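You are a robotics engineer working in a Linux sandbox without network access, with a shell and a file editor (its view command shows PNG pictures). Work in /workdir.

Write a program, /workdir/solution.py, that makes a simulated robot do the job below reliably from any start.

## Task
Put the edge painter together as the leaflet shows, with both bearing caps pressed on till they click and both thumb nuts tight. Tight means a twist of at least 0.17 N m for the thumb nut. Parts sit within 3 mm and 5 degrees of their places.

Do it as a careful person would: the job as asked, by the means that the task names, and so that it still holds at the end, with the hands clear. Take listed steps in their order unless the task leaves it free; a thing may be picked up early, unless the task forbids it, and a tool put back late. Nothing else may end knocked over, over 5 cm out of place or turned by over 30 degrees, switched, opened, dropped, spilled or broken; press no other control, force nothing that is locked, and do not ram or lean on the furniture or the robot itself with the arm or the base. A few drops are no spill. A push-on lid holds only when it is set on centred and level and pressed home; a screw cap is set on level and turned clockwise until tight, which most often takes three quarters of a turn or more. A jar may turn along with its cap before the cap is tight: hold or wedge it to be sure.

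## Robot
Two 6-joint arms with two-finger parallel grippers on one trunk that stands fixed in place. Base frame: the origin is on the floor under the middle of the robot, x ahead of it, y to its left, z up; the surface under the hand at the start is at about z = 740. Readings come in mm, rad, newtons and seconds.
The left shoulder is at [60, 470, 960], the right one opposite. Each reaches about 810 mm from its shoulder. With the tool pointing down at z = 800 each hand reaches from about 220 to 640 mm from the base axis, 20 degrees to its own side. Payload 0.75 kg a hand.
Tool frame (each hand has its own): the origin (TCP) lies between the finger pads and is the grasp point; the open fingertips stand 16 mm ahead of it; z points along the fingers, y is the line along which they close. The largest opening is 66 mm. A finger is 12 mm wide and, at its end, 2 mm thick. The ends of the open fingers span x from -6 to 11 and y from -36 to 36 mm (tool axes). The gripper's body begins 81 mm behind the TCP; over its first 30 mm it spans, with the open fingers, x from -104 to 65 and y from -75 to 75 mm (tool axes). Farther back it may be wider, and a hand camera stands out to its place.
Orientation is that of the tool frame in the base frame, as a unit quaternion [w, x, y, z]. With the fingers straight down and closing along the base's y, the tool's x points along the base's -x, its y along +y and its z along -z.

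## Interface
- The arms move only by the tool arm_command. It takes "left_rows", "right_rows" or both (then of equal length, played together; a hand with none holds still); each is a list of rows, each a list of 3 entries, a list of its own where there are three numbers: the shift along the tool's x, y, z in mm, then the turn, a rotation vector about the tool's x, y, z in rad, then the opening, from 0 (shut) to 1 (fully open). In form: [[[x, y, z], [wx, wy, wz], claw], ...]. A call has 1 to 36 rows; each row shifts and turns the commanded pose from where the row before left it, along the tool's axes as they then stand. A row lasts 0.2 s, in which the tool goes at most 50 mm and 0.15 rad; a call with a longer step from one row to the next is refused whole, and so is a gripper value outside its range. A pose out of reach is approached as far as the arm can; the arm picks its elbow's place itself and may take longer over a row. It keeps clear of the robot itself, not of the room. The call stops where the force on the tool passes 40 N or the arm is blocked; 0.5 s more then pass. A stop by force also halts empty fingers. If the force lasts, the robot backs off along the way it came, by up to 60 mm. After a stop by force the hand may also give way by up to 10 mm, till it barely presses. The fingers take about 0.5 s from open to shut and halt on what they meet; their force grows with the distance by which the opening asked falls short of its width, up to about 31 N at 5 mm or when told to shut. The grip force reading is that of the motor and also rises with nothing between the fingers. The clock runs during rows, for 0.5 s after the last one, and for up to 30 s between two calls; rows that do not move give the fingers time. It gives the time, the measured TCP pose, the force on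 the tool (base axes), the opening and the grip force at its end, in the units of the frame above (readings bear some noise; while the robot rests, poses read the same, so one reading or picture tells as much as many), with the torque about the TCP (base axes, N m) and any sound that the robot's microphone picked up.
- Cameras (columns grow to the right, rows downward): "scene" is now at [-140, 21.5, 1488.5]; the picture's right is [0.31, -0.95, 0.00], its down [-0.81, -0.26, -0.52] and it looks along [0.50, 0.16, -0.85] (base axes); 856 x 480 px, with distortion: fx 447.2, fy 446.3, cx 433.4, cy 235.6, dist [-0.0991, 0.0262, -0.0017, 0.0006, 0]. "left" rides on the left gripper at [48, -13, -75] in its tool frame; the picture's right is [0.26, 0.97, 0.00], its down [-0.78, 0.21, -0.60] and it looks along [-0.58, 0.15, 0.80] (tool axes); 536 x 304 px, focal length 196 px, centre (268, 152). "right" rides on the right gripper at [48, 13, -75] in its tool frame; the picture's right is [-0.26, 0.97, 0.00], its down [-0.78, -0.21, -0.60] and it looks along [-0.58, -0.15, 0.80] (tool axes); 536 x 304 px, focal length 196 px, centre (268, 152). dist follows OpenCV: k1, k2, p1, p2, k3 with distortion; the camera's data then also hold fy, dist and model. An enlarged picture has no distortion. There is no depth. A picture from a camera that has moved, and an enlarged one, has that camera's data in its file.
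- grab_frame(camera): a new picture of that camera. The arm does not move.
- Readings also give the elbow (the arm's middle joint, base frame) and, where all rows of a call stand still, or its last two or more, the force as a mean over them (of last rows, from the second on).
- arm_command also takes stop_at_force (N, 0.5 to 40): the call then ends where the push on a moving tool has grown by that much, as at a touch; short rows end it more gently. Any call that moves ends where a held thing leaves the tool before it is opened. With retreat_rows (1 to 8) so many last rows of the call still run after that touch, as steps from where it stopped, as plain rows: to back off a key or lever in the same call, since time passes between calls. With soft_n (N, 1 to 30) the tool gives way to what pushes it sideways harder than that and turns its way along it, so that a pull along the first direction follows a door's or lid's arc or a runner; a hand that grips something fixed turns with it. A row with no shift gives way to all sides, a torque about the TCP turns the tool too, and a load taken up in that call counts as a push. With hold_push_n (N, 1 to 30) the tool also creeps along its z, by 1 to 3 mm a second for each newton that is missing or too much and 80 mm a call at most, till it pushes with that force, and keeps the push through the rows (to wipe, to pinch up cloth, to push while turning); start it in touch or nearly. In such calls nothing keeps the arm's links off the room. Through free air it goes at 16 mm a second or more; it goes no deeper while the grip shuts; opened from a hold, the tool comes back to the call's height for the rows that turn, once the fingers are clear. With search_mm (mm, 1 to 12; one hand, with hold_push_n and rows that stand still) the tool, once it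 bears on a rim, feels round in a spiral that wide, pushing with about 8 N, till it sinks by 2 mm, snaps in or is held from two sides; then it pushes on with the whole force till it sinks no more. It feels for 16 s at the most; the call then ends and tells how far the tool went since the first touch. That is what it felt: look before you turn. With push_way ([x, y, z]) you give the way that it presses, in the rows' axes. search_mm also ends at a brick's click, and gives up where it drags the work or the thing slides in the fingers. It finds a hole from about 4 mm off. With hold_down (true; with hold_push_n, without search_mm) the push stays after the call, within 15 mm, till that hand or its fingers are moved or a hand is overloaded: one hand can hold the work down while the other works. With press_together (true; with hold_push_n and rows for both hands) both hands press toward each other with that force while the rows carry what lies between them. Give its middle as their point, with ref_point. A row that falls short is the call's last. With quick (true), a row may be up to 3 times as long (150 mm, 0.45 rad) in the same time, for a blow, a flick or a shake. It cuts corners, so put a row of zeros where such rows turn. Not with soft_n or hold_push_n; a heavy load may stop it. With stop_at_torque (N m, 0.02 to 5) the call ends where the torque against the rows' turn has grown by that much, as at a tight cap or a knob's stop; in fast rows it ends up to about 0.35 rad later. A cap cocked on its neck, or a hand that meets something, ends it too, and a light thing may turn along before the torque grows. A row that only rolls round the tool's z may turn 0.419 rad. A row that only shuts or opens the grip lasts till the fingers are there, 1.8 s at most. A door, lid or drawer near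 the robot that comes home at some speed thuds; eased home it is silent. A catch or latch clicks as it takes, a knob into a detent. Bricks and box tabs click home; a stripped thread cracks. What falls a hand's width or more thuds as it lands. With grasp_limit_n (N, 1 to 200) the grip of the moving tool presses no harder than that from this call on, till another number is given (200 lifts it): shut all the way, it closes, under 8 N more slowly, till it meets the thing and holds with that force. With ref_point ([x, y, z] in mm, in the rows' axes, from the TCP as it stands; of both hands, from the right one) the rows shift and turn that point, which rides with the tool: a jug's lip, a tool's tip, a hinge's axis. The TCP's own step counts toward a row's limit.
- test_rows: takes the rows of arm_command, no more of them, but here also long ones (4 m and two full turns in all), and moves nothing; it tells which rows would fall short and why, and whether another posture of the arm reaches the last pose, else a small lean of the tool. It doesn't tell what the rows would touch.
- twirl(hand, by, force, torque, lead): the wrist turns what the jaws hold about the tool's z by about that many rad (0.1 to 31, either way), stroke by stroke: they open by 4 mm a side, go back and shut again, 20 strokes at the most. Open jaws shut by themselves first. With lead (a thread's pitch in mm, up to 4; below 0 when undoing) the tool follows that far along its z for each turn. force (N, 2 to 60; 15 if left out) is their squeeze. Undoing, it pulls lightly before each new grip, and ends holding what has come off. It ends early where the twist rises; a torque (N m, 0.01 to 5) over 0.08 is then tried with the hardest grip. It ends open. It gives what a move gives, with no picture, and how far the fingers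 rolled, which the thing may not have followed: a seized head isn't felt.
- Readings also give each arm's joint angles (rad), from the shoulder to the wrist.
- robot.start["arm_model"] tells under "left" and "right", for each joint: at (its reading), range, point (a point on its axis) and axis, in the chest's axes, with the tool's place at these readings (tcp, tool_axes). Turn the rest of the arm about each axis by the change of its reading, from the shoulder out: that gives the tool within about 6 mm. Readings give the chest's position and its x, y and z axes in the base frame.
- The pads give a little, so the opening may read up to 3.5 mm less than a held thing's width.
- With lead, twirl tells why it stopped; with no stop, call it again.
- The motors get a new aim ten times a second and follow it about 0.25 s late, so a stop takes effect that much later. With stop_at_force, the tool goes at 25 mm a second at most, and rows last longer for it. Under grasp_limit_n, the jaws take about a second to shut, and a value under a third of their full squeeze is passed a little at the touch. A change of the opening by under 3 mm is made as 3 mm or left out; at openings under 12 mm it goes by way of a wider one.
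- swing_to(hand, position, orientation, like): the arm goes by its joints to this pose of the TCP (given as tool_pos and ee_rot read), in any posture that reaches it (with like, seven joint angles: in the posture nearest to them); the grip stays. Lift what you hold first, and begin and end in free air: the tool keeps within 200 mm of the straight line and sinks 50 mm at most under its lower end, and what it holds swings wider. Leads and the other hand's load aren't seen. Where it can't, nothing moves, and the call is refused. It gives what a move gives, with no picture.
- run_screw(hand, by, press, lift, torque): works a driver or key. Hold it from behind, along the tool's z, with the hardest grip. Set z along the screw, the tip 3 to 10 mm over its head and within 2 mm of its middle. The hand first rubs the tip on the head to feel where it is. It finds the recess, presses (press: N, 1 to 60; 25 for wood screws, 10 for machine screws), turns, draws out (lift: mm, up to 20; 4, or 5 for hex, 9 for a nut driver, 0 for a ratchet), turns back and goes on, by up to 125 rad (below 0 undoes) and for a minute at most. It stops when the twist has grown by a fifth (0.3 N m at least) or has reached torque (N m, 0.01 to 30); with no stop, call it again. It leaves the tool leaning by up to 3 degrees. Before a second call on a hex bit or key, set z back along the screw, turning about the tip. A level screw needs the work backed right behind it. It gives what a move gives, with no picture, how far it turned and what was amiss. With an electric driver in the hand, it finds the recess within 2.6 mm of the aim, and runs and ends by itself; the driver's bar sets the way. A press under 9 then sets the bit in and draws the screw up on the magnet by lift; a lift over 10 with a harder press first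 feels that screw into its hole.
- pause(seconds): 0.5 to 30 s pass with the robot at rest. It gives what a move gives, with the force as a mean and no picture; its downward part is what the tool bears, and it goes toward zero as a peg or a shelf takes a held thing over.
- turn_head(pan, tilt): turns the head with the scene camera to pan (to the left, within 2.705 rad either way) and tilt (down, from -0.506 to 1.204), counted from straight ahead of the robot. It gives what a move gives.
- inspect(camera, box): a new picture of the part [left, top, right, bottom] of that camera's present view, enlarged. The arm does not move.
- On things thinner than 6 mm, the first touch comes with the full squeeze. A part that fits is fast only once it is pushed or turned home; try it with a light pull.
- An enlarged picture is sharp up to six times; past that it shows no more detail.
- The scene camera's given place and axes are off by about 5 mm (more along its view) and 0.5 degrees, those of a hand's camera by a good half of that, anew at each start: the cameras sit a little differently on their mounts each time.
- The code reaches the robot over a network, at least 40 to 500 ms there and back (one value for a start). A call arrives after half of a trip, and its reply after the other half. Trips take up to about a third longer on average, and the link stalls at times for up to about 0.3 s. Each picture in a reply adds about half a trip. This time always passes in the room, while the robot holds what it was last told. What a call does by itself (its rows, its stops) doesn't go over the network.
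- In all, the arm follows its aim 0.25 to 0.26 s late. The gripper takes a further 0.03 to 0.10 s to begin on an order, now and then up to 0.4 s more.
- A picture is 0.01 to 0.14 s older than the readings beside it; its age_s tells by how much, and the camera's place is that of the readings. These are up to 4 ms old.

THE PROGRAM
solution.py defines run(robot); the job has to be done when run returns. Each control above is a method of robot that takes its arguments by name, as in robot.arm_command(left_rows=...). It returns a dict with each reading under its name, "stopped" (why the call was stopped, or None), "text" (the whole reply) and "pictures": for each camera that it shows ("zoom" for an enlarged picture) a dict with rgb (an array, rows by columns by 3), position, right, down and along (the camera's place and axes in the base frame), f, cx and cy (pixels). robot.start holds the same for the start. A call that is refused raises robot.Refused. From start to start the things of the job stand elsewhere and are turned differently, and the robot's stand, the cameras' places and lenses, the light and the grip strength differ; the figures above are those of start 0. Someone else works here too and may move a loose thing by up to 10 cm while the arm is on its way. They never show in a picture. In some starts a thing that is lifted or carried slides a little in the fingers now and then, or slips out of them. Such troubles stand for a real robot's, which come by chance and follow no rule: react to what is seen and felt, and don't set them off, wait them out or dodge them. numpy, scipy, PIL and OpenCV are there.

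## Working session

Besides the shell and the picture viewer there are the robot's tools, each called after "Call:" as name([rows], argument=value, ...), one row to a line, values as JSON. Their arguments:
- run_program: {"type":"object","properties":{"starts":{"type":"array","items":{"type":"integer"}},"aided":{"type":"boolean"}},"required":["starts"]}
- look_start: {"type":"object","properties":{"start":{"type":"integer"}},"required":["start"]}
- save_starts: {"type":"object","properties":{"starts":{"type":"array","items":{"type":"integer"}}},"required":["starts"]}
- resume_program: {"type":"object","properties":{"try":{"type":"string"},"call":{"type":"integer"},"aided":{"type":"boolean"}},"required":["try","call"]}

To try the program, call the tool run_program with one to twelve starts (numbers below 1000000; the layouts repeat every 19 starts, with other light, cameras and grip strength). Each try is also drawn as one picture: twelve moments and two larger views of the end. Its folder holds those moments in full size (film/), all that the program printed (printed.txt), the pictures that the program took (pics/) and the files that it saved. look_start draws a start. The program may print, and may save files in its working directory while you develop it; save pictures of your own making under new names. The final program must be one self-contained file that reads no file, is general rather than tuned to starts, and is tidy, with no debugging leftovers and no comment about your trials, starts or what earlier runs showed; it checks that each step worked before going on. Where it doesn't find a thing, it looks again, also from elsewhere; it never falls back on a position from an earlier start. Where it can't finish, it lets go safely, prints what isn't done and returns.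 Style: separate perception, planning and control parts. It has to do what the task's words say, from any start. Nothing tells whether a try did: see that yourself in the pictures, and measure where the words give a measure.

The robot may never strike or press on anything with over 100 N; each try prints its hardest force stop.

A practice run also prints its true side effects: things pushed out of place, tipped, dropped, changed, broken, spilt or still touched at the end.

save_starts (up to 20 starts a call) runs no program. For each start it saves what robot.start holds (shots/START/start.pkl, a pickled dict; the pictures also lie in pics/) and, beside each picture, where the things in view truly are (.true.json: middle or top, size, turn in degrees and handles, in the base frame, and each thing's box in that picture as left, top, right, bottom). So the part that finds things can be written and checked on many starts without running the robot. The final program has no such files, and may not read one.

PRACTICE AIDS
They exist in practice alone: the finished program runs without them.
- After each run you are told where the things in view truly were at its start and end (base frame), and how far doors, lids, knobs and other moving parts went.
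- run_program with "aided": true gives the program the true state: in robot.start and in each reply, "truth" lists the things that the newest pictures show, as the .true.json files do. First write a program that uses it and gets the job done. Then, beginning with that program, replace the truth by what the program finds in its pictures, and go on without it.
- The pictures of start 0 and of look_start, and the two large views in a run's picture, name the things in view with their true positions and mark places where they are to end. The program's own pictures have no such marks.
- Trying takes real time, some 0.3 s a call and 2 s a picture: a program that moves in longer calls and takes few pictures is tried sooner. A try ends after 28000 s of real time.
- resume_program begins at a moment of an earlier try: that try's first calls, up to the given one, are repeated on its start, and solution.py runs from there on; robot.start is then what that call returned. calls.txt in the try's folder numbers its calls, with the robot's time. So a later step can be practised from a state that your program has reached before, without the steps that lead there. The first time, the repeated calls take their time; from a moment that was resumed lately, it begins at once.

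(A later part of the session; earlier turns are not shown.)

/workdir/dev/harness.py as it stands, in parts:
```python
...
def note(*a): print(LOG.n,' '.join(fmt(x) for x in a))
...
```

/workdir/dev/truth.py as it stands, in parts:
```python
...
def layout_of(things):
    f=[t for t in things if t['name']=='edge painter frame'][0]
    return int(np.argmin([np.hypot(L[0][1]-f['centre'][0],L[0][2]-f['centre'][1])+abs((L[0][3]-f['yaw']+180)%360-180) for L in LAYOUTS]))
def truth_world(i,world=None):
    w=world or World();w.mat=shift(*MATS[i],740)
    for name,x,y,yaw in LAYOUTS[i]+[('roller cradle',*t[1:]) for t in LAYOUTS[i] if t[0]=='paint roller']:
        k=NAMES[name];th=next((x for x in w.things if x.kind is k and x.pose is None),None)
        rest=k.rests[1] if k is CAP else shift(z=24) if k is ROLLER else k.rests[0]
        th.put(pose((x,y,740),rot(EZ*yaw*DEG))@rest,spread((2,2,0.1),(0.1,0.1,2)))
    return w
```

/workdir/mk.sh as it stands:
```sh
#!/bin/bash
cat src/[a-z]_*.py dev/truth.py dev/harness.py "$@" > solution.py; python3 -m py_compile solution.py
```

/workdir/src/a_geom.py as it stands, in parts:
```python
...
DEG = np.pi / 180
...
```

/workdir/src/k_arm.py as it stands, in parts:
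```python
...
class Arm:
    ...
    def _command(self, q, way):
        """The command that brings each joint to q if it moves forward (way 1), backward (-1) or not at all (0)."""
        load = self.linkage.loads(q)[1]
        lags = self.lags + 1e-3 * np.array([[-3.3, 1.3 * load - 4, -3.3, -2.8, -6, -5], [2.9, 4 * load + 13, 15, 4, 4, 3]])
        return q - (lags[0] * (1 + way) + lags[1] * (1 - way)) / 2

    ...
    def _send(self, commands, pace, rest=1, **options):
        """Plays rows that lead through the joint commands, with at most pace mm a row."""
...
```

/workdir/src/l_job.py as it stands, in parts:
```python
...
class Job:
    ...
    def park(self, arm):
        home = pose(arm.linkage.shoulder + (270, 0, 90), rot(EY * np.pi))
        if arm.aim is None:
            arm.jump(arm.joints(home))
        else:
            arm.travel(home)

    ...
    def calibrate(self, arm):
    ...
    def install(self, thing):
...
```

```bash
cd /workdir && cat src/j_plan.py src/k_arm.py src/l_job.py
```

```text
# ======================================================================== planning

class Move:
    """One transfer of a thing: which arm takes it with which grip, and the pose where it is put."""

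    def __init__(self, arm, grip, width, goal, final):
        self.arm, self.grip, self.width, self.goal, self.final = arm, grip, width, goal, final
        self.wide = min(width + 12, Gripper.WIDEST)
        self.narrow = min(width + 5, Gripper.WIDEST)


def strain(q):
    """How badly postures suit fine work: a stretched elbow, a straight wrist, joints near their ends."""
    return (((1.2 - q[..., 2]) / 0.3).clip(0) ** 2 + ((0.7 - q[..., 4]) / 0.3).clip(0) ** 2 + ((q[..., 4] - 1.9) / 0.2).clip(0) ** 2
            + ((np.abs(q[..., 3]) - 0.7) / 0.5).clip(0) ** 2 + ((np.abs(q[..., 5]) - 2.5) / 0.4).clip(0) ** 2)


class Planner:
    """Finds the cheapest chain of transfers that brings a thing to one of its goals, by way of free spots on the mat."""
    TRANSFER, STEEPEST = 6.0, 53 * DEG
    PROBES = np.vstack([corners((-104, -75, -120), (65, 75, -81)), corners((-24, -50, -53), (25, 50, -37))])

    def __init__(self, world, arms):
        self.world, self.arms = world, arms

    def _costs(self, kind, places):
        """The cost of holding the thing at each place with each arm and grip; infinite where that can't be."""
        tools = np.asarray(places)[:, None] @ kind.grips
        lean = np.arccos((-tools[..., 2, 2]).clip(-1, 1))
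        possible = (lean < self.STEEPEST) & (np.abs(tools[..., 2, 1]) < 0.2)
        possible[possible] = self.world.room(apply(tools[possible], self.PROBES)).min(1) > 4
        costs = np.full((len(places), len(self.arms), len(kind.grips)), np.inf)
        for k, arm in enumerate(self.arms):
            q = arm.calibration.rough_joints(tools[possible])
            raised = arm.calibration.rough_joints(shift(z=60) @ tools[possible])
            good = arm.linkage.allows(q, 0.04) & arm.linkage.allows(raised)
            costs[:, k][possible] = np.where(good, strain(q) + (lean[possible] / (22 * DEG)) ** 2, np.inf)
        return costs + kind.dislikes

    def _has_room(self, kind, place, grip, gap, standing, least):
        """Whether the open hand can come to the thing and leave it."""
        hand = Gripper.shape(gap)
        for back in (0, 20, 45):
            tool = place @ grip @ shift(z=-back)
            if (self.world.room(apply(tool, hand.skin)).min() < 0.8 or self.world.clearance(hand, tool, standing) < least
                    or hand.clearance(kind.shape, inv(tool) @ place) < 0.5):
                return False
        return True

    def free_spots(self, thing, radius):
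        """Points on the own mat that keep the radius from all other things."""
        spots = apply(self.world.mat, [(x, y, 0) for x in range(-175, 130, 35) for y in range(-210, 211, 35)])
        spots = spots[spots[:, 0] > 235 + thing.kind.radius / 2]
        for other, shape in self.world.standing(thing):
            outline = apply(other.pose, shape.skin[::3])[:, :2]
            spots = spots[np.linalg.norm(spots[:, None, :2] - outline, axis=2).min(1) > radius]
        return spots

    def _stages(self, thing):
        """Poses in which the thing may be put down on its way."""
        spots = self.free_spots(thing, thing.kind.radius + 35)
        if len(spots) < 5:
            spots = self.free_spots(thing, thing.kind.radius + 10)
        return [pose(spot, rot(EZ * yaw)) @ rest for spot in spots[::1 + len(spots) // 40] for rest in thing.kind.stages
                for yaw in np.arange(8) * np.pi / 4]

    def next_move(self, thing, goals, prices, exact=1.0):
        """The first transfer toward the goals, each of which has its price. exact weighs the posture at the goal."""
        kind, standing = thing.kind, self.world.standing(thing)
        stages = self._stages(thing)
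        places = [thing.pose] + list(goals) + stages
        costs = self._costs(kind, places)
        last = slice(1, 1 + len(goals))
        costs[last] = costs[last] * exact + (kind.misfits if exact > 1 else 0)
        checked = set()
        for _ in range(400):
            worth, steps = np.r_[np.inf, prices, np.full(len(stages), np.inf)], []
            for _ in range(3):
                onward = costs + worth[:, None, None]
                steps.append(onward.argmin(0))
                held = onward.min(0) + self.TRANSFER
                worth[last.stop:] = (costs[last.stop:] + held).min((1, 2))
            if not np.isfinite((costs[0] + held).min()):
                return None
            node, chain = 0, []
            onward = costs + worth[:, None, None]
            held, target = onward.min(0), onward.argmin(0)
            while not 0 < node < last.stop and len(chain) < 8:
                arm, grip = np.unravel_index((costs[node] + held).argmin(), held.shape)
                chain += [(node, arm, grip), (target[arm, grip], arm, grip)]
                node = target[arm, grip]
            for index, (node, arm, grip) in enumerate(chain):
                move = Move(self.arms[arm], kind.grips[grip], kind.widths[grip], places[node], 0 < node < last.stop)
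                if (node, grip, index % 2) in checked:
                    continue
                if not self._has_room(kind, places[node], move.grip, move.narrow if index % 2 else move.wide, standing, 0.5 if move.final else 2.0):
                    costs[node, :, grip] = np.inf
                    break
                checked.add((node, grip, index % 2))
            else:
                node, arm, grip = chain[1]
                return Move(self.arms[arm], kind.grips[grip], kind.widths[grip], places[node], 0 < node < last.stop)
        return None

    def sites(self):
        """Poses for the frame with room round it, and the price of building there."""
        world = self.world
        sites = [world.frame.pose] + [pose(spot, rot(EZ * yaw)) for spot in self.free_spots(world.frame, 55) for yaw in np.arange(12) * np.pi / 6]
        sites = np.array(sites)
        prices = np.zeros(len(sites))
        for thing, shape in world.standing(world.frame):
            outline = apply(np.linalg.inv(sites) @ thing.pose, shape.skin[::3])
            gap = np.linalg.norm((np.abs(outline[..., :2]) - (80, 42)).clip(0), axis=2).min(1)
            prices += np.where(gap < 10, np.inf, ((45 - gap) / 10).clip(0) ** 2)
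        prices[0] = min(prices[0], 100)
        prices[1:] += np.where(world.room(apply(sites[1:], corners((-95, -55, 30), (95, 55, 30)))).min(1) < 20, np.inf, 0)
        for thing in world.things:
            if thing.kind in SEATS:
                seats = sites[:, None] @ np.array(SEATS[thing.kind])
                options = []
                for arm in self.arms:
                    far = norm((thing.pose[:3, 3] - arm.linkage.shoulder)[:2]) > 590
                    q = arm.calibration.rough_joints(seats @ pose(8 * EZ, OVERTURNED[:3, :3]))
                    q[..., 5] = 0
                    options.append(np.where(arm.linkage.allows(q, 0.1), 2 * strain(q), np.inf) + far * (30 if thing.kind is ROLLER else self.TRANSFER))
                prices += np.min(options, 0).mean(1)
        best = np.argsort(prices)[:150]
        best = best[np.isfinite(prices[best])]
        return sites[best], prices[best]

    def open_seats(self, kind):
        """The poses on the frame that a thing of this kind may still take."""
        taken = [thing.seat[:3, 3] for thing in self.world.things if thing.kind is kind and thing.seat is not None]
        spins = [np.eye(4)] if kind.axle is None else [turn(kind.axle, k * np.pi / 24) for k in range(-6, 7)]
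        return np.array([seat @ twin @ spin for seat in SEATS[kind] if all(norm(seat[:3, 3] - other) > 5 for other in taken)
                         for twin in kind.twins for spin in spins])

    def view(self, arm, height):
        """A pose with a good view of the mat, where the arm's calibration is least sure of itself."""
        random, options = np.random.default_rng(1), []
        while len(options) < 25:
            lean = random.normal(0, 18 * DEG if height < 200 else 4 * DEG, 3) * (1, 1, 0)
            place = apply(self.world.mat, (random.uniform(-150, 100), random.uniform(-220, 220), height))
            tool = pose(place, rot(lean) @ rot(EZ * random.uniform(0, 2 * np.pi)) @ OVERTURNED[:3, :3])
            q, camera = arm.calibration.joints(tool), inv(self.world.mat) @ tool @ arm.mount
            spot = camera[:3, 3] - camera[:3, 2] * camera[2, 3] / camera[2, 2]
            if (arm.linkage.allows(q, 0.15) and strain(q) < 1 and camera[2, 2] < -0.7 and -110 < spot[0] < 50 and abs(spot[1]) < 180
                    and self.world.room(apply(tool, Gripper.shape(Gripper.WIDEST).skin)).min() > 50):
                options.append((np.trace(arm.calibration.camera(q, arm.mount)[1][:3, :3]), tool))
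        return max(options, key=lambda option: option[0])[1]


# ======================================================================== control

class Trouble(Exception):
    """A step did not work."""


class Arm:
    """One arm. Poses that it is given or tells are true ones, as far as its calibration knows.

    Each joint trails its command by a play that depends on the way it last moved. The arm learns these lags, and
    commands a joint that is to stay put to the middle of its play.
    """
    STIFFNESS = np.array([250.0, 250.0, 250.0, 40.0, 40.0, 40.0])
    SCATTER = np.array([0.8, 0.0, 3.0, 2.5, 2.8, 3.0]) * 1e-3

    def __init__(self, robot, world, hand):
        self.robot, self.world, self.hand = robot, world, hand
        self.linkage = Linkage(hand)
        self.calibration = Calibration(self.linkage)
        self.q, self.aim, self.claw = None, None, 1.0
        self.held, self.hold = None, None
        self.lags = np.zeros((2, 6))
        self._note(robot.start)
        self.given_mount = inv(self.linkage.tool(self.q)) @ Picture(robot.start["pictures"][hand]).camera
        self.mount, self.mount_covariance = self.given_mount, spread(3.5, 0.3)

    def _note(self, reply):
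        w, *xyz = reply[self.hand + "_ee_rot"]
        self._note_tool(pose(reply[self.hand + "_tool_pos"], Rotation.from_quat([*xyz, w]).as_matrix()))
        self.gap, self.reply = float(reply[self.hand + "_finger_gap"]), reply

    def _note_tool(self, tool):
        q = self.linkage.joints(tool)
        if self.q is not None:
            self.calibration.fade(norm(q - self.q))
        self.q = q

    def note_camera(self, camera):
        self._note_tool(camera @ inv(self.given_mount))

    def tool(self):
        return self.calibration.tool(self.q)

    def joints(self, tool):
        q = self.calibration.joints(tool)
        if not self.linkage.allows(q, -0.04):
            raise Trouble("the arm can't reach a pose")
        return q

    def _command(self, q, way):
        """The command that brings each joint to q if it moves forward (way 1), backward (-1) or not at all (0)."""
        load = self.linkage.loads(q)[1]
        lags = self.lags + 1e-3 * np.array([[-3.3, 1.3 * load - 4, -3.3, -2.8, -6, -5], [2.9, 4 * load + 13, 15, 4, 4, 3]])
        return q - (lags[0] * (1 + way) + lags[1] * (1 - way)) / 2

    def _learn(self, wanted, way):
        miss = (self.q - wanted).clip(-0.008, 0.008) * (0.4, 0.6, 0.4, 0.25, 0.25, 0.25)
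        self.lags = (self.lags + miss * np.array([way > 0.9, way < -0.9])).clip(-0.015, 0.015)

    def jump(self, q, way=np.zeros(6)):
        """Goes by the joints. This also makes the command known again after the robot has changed it."""
        command = self._command(q, way)
        aim = self.linkage.tool(command)
        x, y, z, w = Rotation.from_matrix(aim[:3, :3]).as_quat().tolist()
        self._note(self.robot.swing_to(hand=self.hand, position=aim[:3, 3].tolist(), orientation=[w, x, y, z],
                                       like=np.insert(command, 2, 0).tolist()))
        self.aim = aim

    def _send(self, commands, pace, rest=1, **options):
        """Plays rows that lead through the joint commands, with at most pace mm a row."""
        rows = []
        for command in commands:
            start, step = self.aim, offset(self.linkage.tool(command), self.aim)
            count = int(max(norm(step[:3]) / pace, norm(step[3:]) / 0.14)) + 1
            for k in range(count):
                following = nudged(start, step * (k + 1) / count)
                row = inv(self.aim) @ following
                rows.append([row[:3, 3].tolist(), rotvec(row).tolist(), self.claw])
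                self.aim = following
        rows += [[[0, 0, 0], [0, 0, 0], self.claw]] * rest
        for first in range(0, len(rows), 36):
            self._note(self.robot.arm_command(**{self.hand + "_rows": rows[first:first + 36]}, **options))
            reason = self.reply["stopped"]
            if reason:
                self.jump(self.q)
                raise Trouble("the arm " + reason)

    def _follow(self, path, pace, free=True):
        """Goes through joint readings."""
        steps = np.diff([self.q, *path], axis=0)
        ways = np.tanh(steps * len(path) / 0.003)
        commands = [self._command(q, way) for q, way in zip(path, ways)]
        if norm(offset(self.linkage.tool(self._command(self.q, ways[0])), self.aim)[:3]) > pace:
            self._send([self._command(self.q, 0.8 * ways[0])], 40, 0)
        self._send(commands, pace)
        if free:
            self._learn(path[-1], ways[-1])

    def _line(self, tool):
        start = self.tool()
        step = offset(tool, start)
        count = int(max(norm(step[:3]) / 15, norm(step[3:]) / 0.1)) + 1
        return [self.joints(nudged(start, step * (k + 1) / count)) for k in range(count)]

    def slide(self, tool, pace=18.0, free=True):
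        """Goes straight to a pose."""
        self._follow(self._line(tool), pace, free)

    def _lowest(self, tool):
        points = Gripper.shape(Gripper.WIDEST).skin
        if self.held:
            points = np.vstack([points, apply(self.hold, self.held.kind.shape.skin)])
        return apply(tool, points)[:, 2].min()

    def _raised(self, q, level):
        """The posture lifted till hand and load are above the level, and drawn in as far as that needs."""
        tool = self.calibration.tool(q)
        lift = max(level - self._lowest(tool), 0)
        inward = unit((self.linkage.shoulder - tool[:3, 3]) * (1, 1, 0))
        for pull in range(0, 100, 5):
            raised = self.calibration.joints(pose(lift * EZ + pull * inward) @ tool)
            if self.linkage.allows(raised, -0.04) and lift > 0:
                return raised
        return q

    def travel(self, tool):
        """Goes over all things to a pose."""
        level = self.world.TABLE + 85
        goal = self.joints(tool)
        first, last = self._raised(self.q, level), self._raised(goal, level)
        count = int(np.abs(last - first).max() / 0.12) + 1
        path = [self._raised(first + (last - first) * k / count, level) for k in range(count + 1)]
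        path = [q for q in path if min(norm(q - self.q), norm(q - goal)) > 0.01]
        self._follow(path + [goal], 35.0 if self.held else 48.0)

    def _lowered(self, q, height):
        """The posture in which the shoulder alone has brought the tool to a height."""
        q = q.copy()
        for _ in range(2):
            q[1] += (height - self.calibration.tool(q)[2, 3]) / self.linkage.jacobian(q)[2, 1]
        return q

    def poise(self, tool, above, pace=12.0):
        """Goes to where the shoulder alone still has to lower the tool by some mm to reach the pose."""
        self.slide(self.calibration.tool(self._lowered(self.joints(tool), tool[2, 3] + above)), pace)

    def line_up(self, tool, size, tolerance):
        """Trims the other joints till lowering the shoulder would meet the pose; size is that of the thing in hand."""
        weights = np.diag([1, 1, 1, 12 + 0.2 * size, 12 + 0.2 * size, size])
        for attempt in range(13):
            landing = self._lowered(self.q, tool[2, 3])
            error = weights @ offset(tool @ shift(z=12), self.calibration.tool(landing) @ shift(z=12))
            if norm(error) < tolerance * (1 + 0.08 * attempt) or attempt == 12:
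                return norm(error)
            jacobian = weights @ self.linkage.jacobian(landing)
            reach = np.linalg.norm(jacobian - np.outer(jacobian[:, 1], jacobian[2] / jacobian[2, 1]), axis=0)
            options = []
            for used in list(itertools.product((0, 1), (1,), (0, 1), (0, 1), (0, 1), (0, 1)))[1:]:
                step = np.linalg.lstsq(jacobian * used, error, rcond=None)[0]
                options.append((norm(jacobian @ step - error) ** 2 + 0.4 * norm(self.SCATTER * reach * used) ** 2, step * used))
            step = min(options, key=lambda option: option[0])[1] * (1, 0, 1, 1, 1, 1)
            wanted, way = self.q + 0.85 * step, np.sign(step)
            self._send([self._command(wanted, way + (0, 0.25 * (-1) ** attempt, 0, 0, 0, 0))], 40, 0)
            self._learn(wanted, way)

    def lower(self, height, pace=5.0):
        """Lowers the tool with the shoulder alone."""
        way = np.array([0, 1.0, 0, 0, 0, 0])
        self._send([self._command(self.q, 0.8 * way)], 40, 0)
        self._send([self._command(self._lowered(self.q, height), way)], pace)

    def press(self, force, pace=5.0):
        """Bears down from a touch with about this force."""
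        torques = self.linkage.jacobian(self.q)[2] * -1e-3 * force
        self._send([self._command(self.q, np.tanh(torques / self.STIFFNESS / 0.003)) + torques / self.STIFFNESS], pace, 2)

    def relax(self):
        self._send([self._command(self.q, np.zeros(6))], 20, 0)

    def open_to(self, gap):
        self.claw = float(np.clip(gap / Gripper.WIDEST, 0, 1))
        self._send([], 1, 2)


# ======================================================================== the job

ENTRY = {TROUGH: 33.5, WIPER: 9.0, ROLLER: 10.0, CAP: 6.5, DECK: 15.0, NUT: 12.0}


def around(thing_pose, kind, margin=8.0):
    return apply(thing_pose, corners(kind.shape.skin.min(0) - margin, kind.shape.skin.max(0) + margin))


class Job:
    def __init__(self, robot):
        self.robot, self.world = robot, World()
        self.arms = [Arm(robot, self.world, hand) for hand in ("left", "right")]
        self.sight, self.planner = Sight(robot, self.world), Planner(self.world, self.arms)
        self.busy = None

    def park(self, arm):
        home = pose(arm.linkage.shoulder + (270, 0, 90), rot(EY * np.pi))
        if arm.aim is None:
            arm.jump(arm.joints(home))
        else:
            arm.travel(home)

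    def use(self, arm):
        if self.busy not in (None, arm):
            self.park(self.busy)
        self.busy = arm

    def calibrate(self, arm):
        self.use(arm)
        for count in range(4):
            arm.travel(self.planner.view(arm, 210 if count == 0 else 130))
            if count < 2:
                for gap in (30, 66):
                    arm.open_to(gap)
                    self.sight.find_mount(arm)
            self.sight.look(arm, apply(arm.tool() @ arm.mount, corners((-60, -40, 200), (60, 40, 200))))

    def check_hold(self, arm, covariance):
        thing = arm.held
        tool = self.sight.last[1].pose @ inv(arm.mount)
        body = self.sight.measure(arm, thing.kind.shape, tool @ arm.hold, spread(*covariance, tool), in_hand=True)
        note("hold", thing.kind.name, offset(inv(tool) @ body.pose, arm.hold), body.support, body.count)
        if body.support > Sight.FOUND:
            arm.hold = inv(tool) @ body.pose

    def pick(self, thing, move):
        arm = move.arm
        self.use(arm)
        arm.claw = move.wide / Gripper.WIDEST
        arm.travel(thing.pose @ move.grip @ shift(z=-50))
        self.sight.look(arm, around(thing.pose, thing.kind))
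        if not thing.seen:
            raise Trouble("the %s is not where it was" % thing.kind.name)
        arm.poise(thing.pose @ move.grip, 4.0)
        self.sight.look(arm, around(thing.pose, thing.kind))
        target = thing.pose @ move.grip
        arm.line_up(target, 10, 0.9)
        for _ in range(3):
            above = arm.tool()[2, 3] - target[2, 3]
            if above > 0.7:
                arm.lower(target[2, 3] + 0.15 * above)
        note("at grip", offset(arm.tool(), target))
        arm.open_to(0)
        note("shut", arm.gap, arm.reply[arm.hand + "_finger_force"])
        if not -4.5 < arm.gap - move.width < 2:
            arm.open_to(move.wide)
            arm.slide(arm.tool() @ shift(z=-50))
            raise Trouble("the fingers missed the " + thing.kind.name)
        arm.held, thing.holder, arm.hold = thing, arm, inv(arm.tool()) @ thing.pose
        self.sight.look(arm, around(thing.pose, thing.kind))
        self.check_hold(arm, ((0.6, 1.5, 0.5), (1.5, 1.5, 1.5)))
        arm.slide(shift(z=35) @ arm.tool(), free=False)

    def put(self, move, seat=None):
        arm, thing = move.arm, move.arm.held
        entry = 0.0 if seat is None else ENTRY[thing.kind]

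        def tool(height):
            return shift(z=height) @ (move.goal if seat is None else self.world.frame.pose @ seat) @ inv(arm.hold)

        def look():
            self.sight.look(arm, around(arm.tool() @ arm.hold, thing.kind, 12))
            self.check_hold(arm, ((1.0, 0.4, 1.0), (1.0, 2.5, 1.0)))

        arm.travel(tool(entry + 22))
        look()
        if seat is None:
            arm.poise(tool(0), 4.0)
            arm.line_up(tool(0), 10, 1.5)
            arm.lower(tool(-1.5)[2, 3])
        else:
            arm.poise(tool(entry - 1), 5.0)
            look()
            note("lined up", arm.line_up(tool(entry - 1), thing.kind.radius, 0.45))
            arm.lower(tool(entry - 3)[2, 3])
            note("entered", offset(arm.tool(), tool(entry - 3)))
            arm.slide(tool(-1.5), 5.0, False)
            note("down", offset(arm.tool(), tool(0)))
            arm.press(18 if thing.kind is CAP else 4)
            note("pressed", offset(arm.tool(), tool(0)), arm.reply["text"][-200:], arm.reply[arm.hand + "_contact_force"])
            arm.relax()
            if thing.kind is NUT:
                look()
                for k in range(4):
                    arm._note(self.robot.twirl(hand=arm.hand, by=25.0, force=20.0, torque=0.25, lead=1.0))
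                    note("twirled", offset(arm.tool(), tool(0)), arm.reply["stopped"], arm.reply["text"][:300], "...", arm.reply["text"][-300:])
                    if arm.reply["stopped"]:
                        break
                arm.claw = 0.5
                arm.jump(arm.q)
        note("release", offset(arm.tool(), tool(0)))
        placed = arm.tool() @ arm.hold
        arm.open_to(move.narrow)
        arm.held, thing.holder = None, None
        arm.slide(arm.tool() @ shift(z=-35))
        if seat is None:
            thing.put(move.goal, spread((2, 2, 0.1), (0.1, 0.1, 2)))
            self.sight.look(arm, around(thing.pose, thing.kind))
            note("put down", offset(thing.pose, move.goal), thing.seen)
        else:
            thing.holder = arm
            self.world.frame.covariance = Thing.FLAT
            self.sight.look(arm, around(placed, thing.kind))
            goal = self.world.frame.pose @ seat
            body = self.sight.measure(arm, thing.kind.shape, goal, spread(2, 3))
            note("seated", offset(inv(self.world.frame.pose) @ body.pose, seat), body.support, body.count)
            thing.holder, thing.seat = None, seat

    def move_frame(self):
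        frame = self.world.frame
        while True:
            move = self.planner.next_move(frame, *self.planner.sites())
            self.pick(frame, move)
            self.put(move)
            if move.final:
                return

    def install(self, thing):
        frame, kind = self.world.frame, thing.kind
        for _ in range(5):
            seats = self.planner.open_seats(kind)
            move = self.planner.next_move(thing, frame.pose @ seats, np.zeros(len(seats)), 3.0)
            if move is None:
                raise Trouble("there is no way to move the " + kind.name)
            seat = inv(frame.pose) @ move.goal if move.final else None
            self.pick(thing, move)
            self.put(move, seat)
            if move.final:
                return
```

```bash
cd /workdir && cat dev/harness.py dev/m1.py dev/m2.py dev/lg.py dev/t14.py mj.py; cut -c1-600 dev/truth.py
```

```text
class Log:
    def __init__(s,robot): s.r=robot; s.log=[]; s.start=robot.start; s.n=0; s.Refused=robot.Refused; s.clock=0; s.truth=robot.start.get('truth')
    def __getattr__(s,n):
        def f(**k):
            r=getattr(s.r,n)(**k); s.n+=1; s.clock=r.get('clock',s.clock)
            if r.get('truth'): s.truth=r['truth']
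            s.log.append((s.n,n,k,{a:(b if a!='pictures' else {c:{x:y for x,y in p.items() if x!='rgb'} for c,p in b.items()}) for a,b in r.items()}))
            return r
        return f
LOG=None;LOOKS=[]
def fmt(a):
    if isinstance(a,np.ndarray) and a.shape==(6,): return '[%s | %s]'%(' '.join('%.1f'%x for x in a[:3]),' '.join('%.1f'%x for x in a[3:]/DEG))
    if isinstance(a,(float,np.floating)): return '%.2f'%a
    return str(a).replace('\n',' ; ')
def note(*a): print(LOG.n,' '.join(fmt(x) for x in a))
def draw(pic,cam,bodies,scale=1.0):
    im=np.clip(255*(pic.rgb[...,::-1]/255)**0.7,0,255).astype('u1')
    if scale!=1: im=cv2.resize(im,None,fx=scale,fy=scale,interpolation=cv2.INTER_CUBIC)
    im=np.ascontiguousarray(im)
    t=Traces(pic,cam,bodies,4)
    if len(t.body):
        gap,tr=t.match(np.zeros(len(t.body)),0.9)
        for p,w in zip(t.pixels,tr):
            cv2.circle(im,tuple(int(v) for v in np.round(((p+0.5)*scale-0.5)*16)),12,(0,255,0) if w>0.4 else (0,0,255),-1,cv2.LINE_AA,4)
    return im
def hook():
    look,measure,mount=Sight.look,Sight.measure,Sight.find_mount
    def look2(s,arm,*a,**k):
        before=arm.calibration.state.copy();t0=time.time()
        ok=look(s,arm,*a,**k)
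        if ok:
            pics,cam,bodies=s.last
            note('look',arm.hand,offset(arm.tool(),arm.calibration.tool(arm.q,before)),'sup %.2f n %d'%(cam.support,cam.count),' '.join('%d'%(100*b.support) if b.count>=20 else '-' for b in bodies),'%.1fs'%(time.time()-t0))
            cv2.imwrite('L%03d.jpg'%LOG.n,np.hstack([draw(p,cam,bodies) for p in pics]))
            LOOKS.append(dict(n=LOG.n,hand=arm.hand,q=arm.q.copy(),cam=cam.pose,cov=cam.covariance,mount=arm.mount,gap=arm.gap,hold=arm.hold if arm.held else None,held=arm.held.kind.name if arm.held else None,things=[(t.kind.name,t.pose,t.seat,t.loose) for t in s.world.things],mat=s.world.mat))
        else: note('LOOK FAILED')
        return ok
    def measure2(s,arm,*a,**k):
        b=measure(s,arm,*a,**k);pics,cam,bodies=s.last
        c=Body(Shape(1).join(Gripper.shape(arm.gap),inv(arm.mount),False),cam.pose)
        cv2.imwrite('L%03d.jpg'%LOG.n,np.hstack([draw(p,c,bodies+[b]) for p in pics]))
        return b
    def mount2(s,arm):
        ok=mount(s,arm);note('mount',arm.hand,ok,offset(arm.mount,arm.given_mount),np.sqrt(np.diag(arm.mount_covariance)));return ok
    Sight.look,Sight.measure,Sight.find_mount=look2,measure2,mount2
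def run(robot):
    global LOG
    LOG=Log(robot);hook()
    try: main(LOG)
    finally:
        pickle.dump(LOG.log,open('log.pkl','wb'));pickle.dump(LOOKS,open('looks.pkl','wb'))
def main(robot):
    job=Job(robot);w=job.world
    truth_world(layout_of(robot.start['truth']),w)
    for arm in job.arms: job.park(arm)
    for arm in job.arms[::-1]:
        job.calibrate(arm);note(arm.calibration.state[:12]/DEG,arm.calibration.state[12:18],arm.lags*1000)
    job.move_frame()
    for t in (w.trough,w.wiper,w.roller): job.install(t)
    job.park(job.busy)
def main(robot):
    job=Job(robot);w=job.world
    truth_world(layout_of(robot.start['truth']),w)
    for arm in job.arms: job.park(arm)
    arm=job.arms[0]
    job.calibrate(arm);note(arm.calibration.state[:12]/DEG,arm.calibration.state[12:18],arm.lags*1000)
    # press on the mat with shut fingers
    T=pose((330,180,756),rot(EZ*2.3)@OVERTURNED[:3,:3]);arm.claw=0.1
    arm.travel(shift(z=30)@T);job.sight.look(arm,apply(T,corners((-30,-30,0),(30,30,20))))
    arm.poise(T,4);note('line',arm.line_up(T,10,0.45));arm.lower(755)
    q0=arm.q.copy();tq=-arm.linkage.jacobian(q0)[2]*1e-3
    for F in (0,5,10,15,20,25,10,0):
        arm._send([arm._command(q0,np.zeros(6))+tq*F/np.array([250,165,320,150,150,50.])],10,3)
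        note('press',F,offset(arm.tool(),T),arm.reply['left_mean force'])
        if F in (10,20): note('pause',robot.pause(seconds=3)['left_mean force'])
        if F in (20,): job.sight.look(arm,apply(T,corners((-30,-30,0),(30,30,20))))
    arm.slide(shift(z=40)@T)
    # grip the frame and drag it
    move=job.planner.next_move(w.frame,[shift(-30,0,0)@w.frame.pose],[0])
    arm.claw=1;arm.travel(w.frame.pose@move.grip@shift(z=-50));job.sight.look(arm,around(w.frame.pose,FRAME))
    arm.poise(w.frame.pose@move.grip,4);note('line',arm.line_up(w.frame.pose@move.grip,10,0.9));arm.lower((w.frame.pose@move.grip)[2,3]);arm.open_to(0)
    T=arm.tool()
    def truth(): 
        arm.robot.grab_frame(camera='left');return [(t['centre'],t['yaw'],t['tilt']) for t in robot.truth if 'painter frame' in t['name']]
    for d in (10,20,30,40,50,60):
        arm._send([arm._command(arm.joints(shift(0,-d,0)@T),np.zeros(6))],10,2);note('drag',d,offset(arm.tool(),T),arm.reply['left_mean force'],arm.reply['left_wrist_torque'],truth())
    T=arm.tool()
    for d in (10,20,30,40,50,60):
        arm._send([arm._command(arm.joints(shift(-d*0.7,d*0.7,0)@T),np.zeros(6))],10,2);note('drag',d,offset(arm.tool(),T),arm.reply['left_mean force'],arm.reply['left_wrist_torque'],truth())
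    T=arm.tool()
    for d in (5,10,20,30):
        arm._send([arm._command(arm.joints(T@turn(EZ,d*DEG)),np.zeros(6))],10,2);note('turn',d,offset(arm.tool(),T),arm.reply['left_mean force'],arm.reply['left_wrist_torque'],truth())
    arm.relax();arm.open_to(66);arm.slide(shift(z=50)@arm.tool());job.park(arm)
d=sorted(__import__('glob').glob('runs/'+sys.argv[1]+'*'))[-1];lo,hi=int(sys.argv[2]),int(sys.argv[3])
def q2R(q): return Rotation.from_quat([q[1],q[2],q[3],q[0]]).as_matrix()
cmd={};f=lambda v,s=1,p='%6.1f':''.join(p%x for x in np.asarray(v)*s)
for n,name,k,r in pickle.load(open(d+'/log.pkl','rb')):
    moved=[]
    if name=='swing_to': cmd[k['hand']]=pose(k['position'],q2R(k['orientation']));moved=[k['hand']]
    elif name=='arm_command':
        for h in ('left','right'):
            if h+'_rows' in k:
                for s,w,c in k[h+'_rows']: cmd[h]=cmd.get(h,np.eye(4))@pose(s,rot(w))
                moved.append(h)
    elif 'hand' in k: moved=[k['hand']]
    for h in moved:
        if lo<=n<=hi:
            L=Linkage(h);T=pose(r[h+'_tool_pos'],q2R(r[h+'_ee_rot']));q=L.joints(T);qc=L.joints(cmd[h])
            print(n,name[:5],'%5.1f'%r['clock'],f(T[:3,3]),'|e',f(T[:3,3]-cmd[h][:3,3],1,'%5.1f'),'|lag',f(q-qc,1000,'%4.0f'),'|F',f(r.get(h+'_mean force',r[h+'_contact_force']),1,'%5.1f'),'|T',f(r[h+'_wrist_torque'],1,'%6.2f'),'|g',r[h+'_finger_gap'],(r['stopped'] or '')[:60])
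class FakeRobot:
    def __init__(s,i): s.start=pickle.load(open(f'shots/{i}/start.pkl','rb'))
def describe(m,th):
    t=th.pose@m.grip;g=m.goal@m.grip;q=m.arm.calibration.joints(t);q2=m.arm.calibration.joints(g)
    return '%s w%d lean %d>%d q2 %.2f>%.2f%s'%(m.arm.hand[0],m.width,np.degrees(np.arccos(-t[2,2])),np.degrees(np.arccos(min(1,-g[2,2]))),q[2],q2[2],'!' if m.final else '')
for i in range(19):
    t0=time.time()
    w=truth_world(i);r=FakeRobot(i)
    arms=[Arm(r,w,h) for h in ('left','right')];P=Planner(w,arms)
    miss=[t.kind.name for t in w.things if t.pose is None]
    sites,prices=P.sites();m=P.next_move(w.frame,sites,prices)
    if m is None: print(i,'no frame move',len(sites));continue
    print(i,miss,'mat',w.mat[:2,3],'frame',w.frame.pose[:2,3],describe(m,w.frame),m.goal[:2,3],round(np.degrees(heading(m.goal[:,0]))),'best price %.1f'%prices[0])
    w.frame.pose=m.goal
    for th in [w.trough,w.wiper,w.roller,*w.caps,w.deck,*w.nuts]:
        if th.pose is None: continue
        out=[]
        for k in range(5):
            free=[s for s in SEATS[th.kind] if not any(o.seat is not None and o.kind is th.kind and norm((o.seat-s)[:3,3])<5 for o in w.things)]
            tw=[t@turn(th.kind.axle,a) for t in th.kind.twins for a in (np.arange(-6,7)*np.pi/24 if th.kind is ROLLER else np.arange(8)*np.pi/4)] if th.kind.axle is not None else th.kind.twins
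            goals=[w.frame.pose@s@t for s in free for t in tw]
            m=P.next_move(th,goals,np.zeros(len(goals)),3.0)
            if m is None: out.append('NONE');break
            out.append(describe(m,th));th.pose=m.goal
            if m.final: th.seat=inv(w.frame.pose)@m.goal;break
        if len(out)>1 or out[0]=='NONE' or 'lean 0>0' not in out[0]: print('    ',th.kind.name,' | '.join(out))
    print('    time %.1f'%(time.time()-t0))
import sys,glob,cv2,numpy as np
d=sys.argv[1]
if not d.startswith('runs'): d=sorted(glob.glob('runs/'+d+'*'))[-1]
ims=[]
for a in sys.argv[2:]:
    z=a.endswith('z');f=a.endswith('f');n=int(a.rstrip('zfp'))
    if a.endswith('p'): im=cv2.imread(glob.glob(f'{d}/pics/{n:03d}_*.png')[0]);im=(255*(im/255.)**0.7).astype('u1')
    else: im=cv2.imread(f'{d}/L{n:03d}.jpg')
    parts=[im[:,536:]] if z else [im[:,:536]] if f else [im] if a.endswith('p') else [im[:,:536],im[:,536:]]
    for p in parts:
        p=np.ascontiguousarray(p);cv2.putText(p,a,(4,14),0,0.5,(0,255,255),1);ims.append(p)
cols=2 if len(ims)<=4 else 3
h=max(i.shape[0] for i in ims);w=max(i.shape[1] for i in ims);M=np.zeros((-(-len(ims)//cols)*h,cols*w,3),'u1')
for k,i in enumerate(ims): M[k//cols*h:k//cols*h+i.shape[0],k%cols*w:k%cols*w+i.shape[1]]=i
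cv2.imwrite('v/a.png',M)
import pickle,json,time,os,sys
np.set_printoptions(suppress=True,precision=2,linewidth=200)
NAMES={'edge painter frame':FRAME,'paint trough':TROUGH,'paint wiper':WIPER,'paint roller':ROLLER,'roller cradle':CRADLE,'guide deck':DECK,'bearing cap':CAP,'thumb nut':NUT}
MATS=[(395, 70), (395, 120), (495, 20), (395, 70), (395, -80), (395, 20), (395, 20), (395, 20), (395, 70), (495, 20), (445, 20), (445, 70), (395, 70), (445, 70), (445, 20), (495, 20), (395, 120), (495, 120), (445, 20)]
LAYOUTS=[[('edge painter frame', 414.0, 89.0, -171.0), ('paint trough', 440.0, 307.0, 124.0), ('paint roller', 354.0, 273.0, -74.0), ('paint wiper', 287.0, 116.0, 105.0), ('guide deck', 456.0, -90.0, -3.0), ('bearing cap', 444.0, -233.0, 29.0), ('bearing cap', 235.0, 118.0, -75.0), ('thumb nut', 507.0, -6.0, -14.0), ('thumb nut', 347.0, -186.0, -154.0)], [('edge painter frame', 400.0, 95.0, 173.0), ('paint trough', 498.0, 245.0, 34.0), ('paint roller', 402.0, 231.0, -66.0), ('paint wiper', 227.0, 136.0, -139.0), ('guide deck', 427.0, -96.0, 54.0), ('bearing cap', 495.0, 179.0, -14.0), ('bearin
def layout_of(things):
    f=[t for t in things if t['name']=='edge painter frame'][0]
    return int(np.argmin([np.hypot(L[0][1]-f['centre'][0],L[0][2]-f['centre'][1])+abs((L[0][3]-f['yaw']+180)%360-180) for L in LAYOUTS]))
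def truth_world(i,world=None):
    w=world or World();w.mat=shift(*MATS[i],740)
    for name,x,y,yaw in LAYOUTS[i]+[('roller cradle',*t[1:]) for t in LAYOUTS[i] if t[0]=='paint roller']:
        k=NAMES[name];th=next((x for x in w.things if x.kind is k and x.pose is None),None)
        rest=k.rests[1] if k is CAP else shift(z=24) if k is ROLLER else k.rests[0]
        th.put(pose((x,y,740),rot(EZ*yaw*DEG))@rest,spread((2,2,0.1),(0.1,0.1,2)))
    return w
```

View /workdir/start0/pics/000_scene.png

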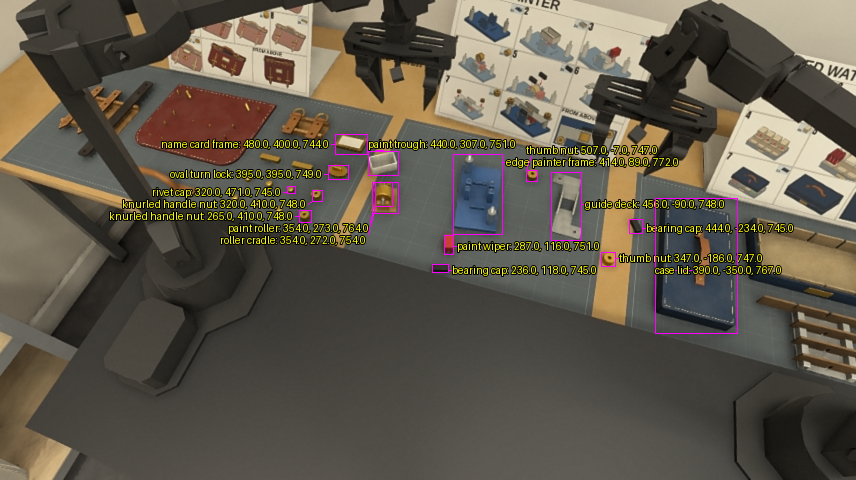

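```bash
cd /workdir && python3 - <<'E'
import re
p='src/k_arm.py';s=open(p).read()
s=s.replace("STIFFNESS = np.array([250.0, 250.0, 250.0, 40.0, 40.0, 40.0])","STIFFNESS = np.array([250.0, 165.0, 320.0, 150.0, 150.0, 50.0])")
s=s.replace("self._send([self._command(self.q, np.tanh(torques / self.STIFFNESS / 0.003)) + torques / self.STIFFNESS], pace, 2)","self._send([self._command(self.q, np.zeros(6)) + torques / self.STIFFNESS], pace, 3)")
open(p,'w').write(s)
E
cat > dev/m1.py <<'E'
def main(robot):
    job=Job(robot);w=job.world
    truth_world(layout_of(robot.start['truth']),w)
    for arm in job.arms: job.park(arm)
    for arm in job.arms[::-1]:
        job.calibrate(arm);note(arm.calibration.state[:12]/DEG,arm.calibration.state[12:18],arm.lags*1000)
    for t in (w.trough,w.wiper,w.roller): job.install(t)
    job.park(job.busy)
E
./mk.sh dev/m1.py
```

```text
(no output)
```

Call:
run_program(starts=[1], aided=true)

```text
start 1: the program ran to its end; ended at 263 s after 193 calls; force stops 0; side effects: none; picture: runs/015_start1/film.png
truly, at the start (base frame, mm): edge painter frame middle [400.0, 95.0, 772.0], turned 173.0 degrees; paint trough middle [498.0, 245.0, 751.0], turned 34.0 degrees; paint roller middle [402.0, 231.0, 764.0], turned -66.0 degrees; paint wiper middle [227.0, 136.0, 751.0], turned -139.0 degrees; guide deck middle [427.0, -96.0, 748.0], turned 54.0 degrees; bearing cap middle [495.0, 179.0, 745.0], turned -14.0 degrees; bearing cap middle [413.0, 336.0, 745.0], turned -74.0 degrees; thumb nut middle [296.0, 241.0, 747.0], turned -138.0 degrees; thumb nut middle [246.0, -114.0, 747.0], turned 77.0 degrees; roller cradle middle [402.0, 231.0, 754.0], turned -66.0 degrees; oval turn lock middle [395.0, 445.0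, 749.0], turned -90.0 degrees; name card frame middle [480.0, 450.0, 744.0], turned -90.0 degrees; case lid middle [390.0, -300.0, 767.0], turned 0.0 degrees; knurled handle nut middle [320.0, 460.0, 748.0], turned -90.0 degrees; edge painter leaflet middle [666.0, 52.0, 873.0], turned -89.0 degrees; knurled handle nut middle [265.0, 460.0, 748.0], turned -90.0 degrees
truly, at the end (base frame, mm): edge painter frame middle [400.0, 95.0, 772.0], turned 173.0 degrees; paint trough middle [400.0, 96.0, 763.0], turned 172.0 degrees; paint roller middle [400.0, 94.0, 779.0], turned 172.0 degrees; paint wiper middle [374.0, 99.0, 775.0], turned 173.0 degrees; guide deck middle [427.0, -96.0, 748.0], turned 54.0 degrees; bearing cap middle [495.0, 179.0, 745.0], turned -14.0 degrees; bearing cap middle [413.0, 336.0, 745.0], turned -74.0 degrees; thumb nut middle [296.0, 241.0, 747.0], turned -138.0 degrees; thumb nut middle [246.0, -114.0, 747.0], turned 77.0 degrees; long divider middle [336.0, -540.0, 762.0], turned -90.0 degrees; short divider middle [304.0, -540.0, 762.0], turned -90.0 degrees; short divider middle [272.0, -540.0, 762.0], turned -90.0 degrees; knurled handle nut middle [320.0, 460.0, 748.0], turned -90.0 degrees; knurled handle nut middle [265.0, 460.0, 748.0], turned -90.0 degrees; short divider middle [240.0, -540.0, 762.0], turned -90.0 degrees; rivet cap middle [320.0, 521.0, 745.0], turned -90.0 degrees
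 78 - 82 - - 0.7s
120 put down [0.5 -3.5 -0.2 | -0.0 0.0 -0.9] True
123 look left [0.2 -0.1 0.0 | 0.1 -0.0 0.0] sup 0.78 n 826 75 - 83 - - - 83 - - - 0.6s
126 look left [-0.3 0.1 -0.1 | -0.1 -0.0 0.0] sup 0.83 n 730 82 - 83 - - - 84 - - - 0.6s
132 at grip [-0.4 2.0 0.7 | 0.7 0.2 -0.4]
133 shut 16.00 32.80
135 look left [0.3 -0.0 -0.2 | 0.0 -0.1 -0.0] sup 0.81 n 439 80 - - - - 83 - - - 0.6s
135 hold wiper [0.3 2.4 0.4 | 0.1 -0.2 0.3] 0.84 262
140 look left [-0.1 0.3 0.1 | -0.0 -0.0 0.1] sup 0.75 n 1760 73 76 - 77 77 - 84 - - 1.1s
140 hold wiper [-0.1 0.0 0.2 | -0.0 0.2 -0.0] 0.85 252
143 look left [0.0 -0.1 -0.2 | 0.0 0.0 -0.0] sup 0.74 n 1663 72 74 - 79 76 16 84 - - 0.8s
143 hold wiper [0.0 0.1 -0.1 | 0.0 0.1 0.1] 0.85 262
150 lined up 0.54
152 entered [1.0 -0.1 2.7 | 0.8 -0.0 0.4]
153 down [0.2 -1.1 1.4 | 0.2 -0.2 0.1]
154 pressed [-0.5 -0.1 1.5 | 0.3 -0.1 0.1] 263.8] ; left joints allow a turn about the tool's z of: [5.236, -0.698] ; chest position: [0.0, 0.1, 959.8] ; chest axes: [[1.0, 0.0, 0.0], [0.0, 1.0, 0.0], [0.0, 0.0, 1.0]] ; head pan, tilt: [-0.035, 1.002] [0.8, 0.4, 0.1]
155 release [0.2 1.0 1.4 | 0.6 -0.2 0.3]
159 look left [-0.0 -0.1 -0.1 | -0.0 -0.0 -0.0] sup 0.70 n 1878 71 68 - 82 77 - 82 - - 2.2s
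159 seated [0.1 -0.7 -1.1 | 0.1 0.3 -0.6] 0.83 222
162 look left [-0.1 -0.2 -0.1 | -0.0 -0.0 -0.0] sup 0.79 n 1824 78 75 - 79 76 86 - - - 0.9s
165 look left [0.1 -0.3 0.1 | 0.0 -0.0 -0.0] sup 0.78 n 1481 77 75 85 80 77 86 - - - 0.7s
169 at grip [-0.1 0.3 0.7 | 0.1 -0.0 -0.6]
170 shut 23.50 33.30
172 look left [-0.1 0.4 0.1 | 0.0 -0.0 0.0] sup 0.79 n 1021 79 72 - 78 - - - - 0.7s
172 hold roller [0.5 -0.2 -0.6 | -1.3 -0.0 -0.6] 0.80 148
177 look left [-0.2 0.2 0.0 | 0.0 -0.0 0.0] sup 0.77 n 2204 78 75 82 79 - - - - 1.0s
177 hold roller [-0.3 -0.1 0.1 | -0.1 0.7 0.1] 0.77 176
180 look left [0.1 -0.1 0.1 | 0.0 -0.0 0.0] sup 0.77 n 1978 76 75 81 81 - - - - 0.7s
180 hold roller [0.2 0.2 1.8 | 0.5 0.8 -1.5] 0.78 174
182 lined up 0.15
184 entered [1.3 -1.2 2.0 | -0.4 -0.4 0.2]
185 down [1.5 -0.9 0.5 | -0.4 -0.5 0.6]
186 pressed [1.7 -1.4 0.4 | -0.6 -0.6 0.8] nts allow a turn about the tool's z of: [0.524, -5.411] ; chest position: [-0.1, 0.1, 959.8] ; chest axes: [[1.0, 0.0, 0.0001], [0.0, 1.0, -0.0001], [-0.0001, 0.0001, 1.0]] ; head pan, tilt: [-0.035, 1.002] [-0.4, 1.6, 6.3]
187 release [1.6 -1.3 0.5 | -0.6 -0.6 0.8]
191 look left [-0.5 0.0 -0.1 | -0.0 0.0 -0.0] sup 0.75 n 2355 76 72 81 81 - - - - 0.8s
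191 seated [-0.4 0.9 -0.1 | 0.7 5.7 0.6] 0.78 260
```

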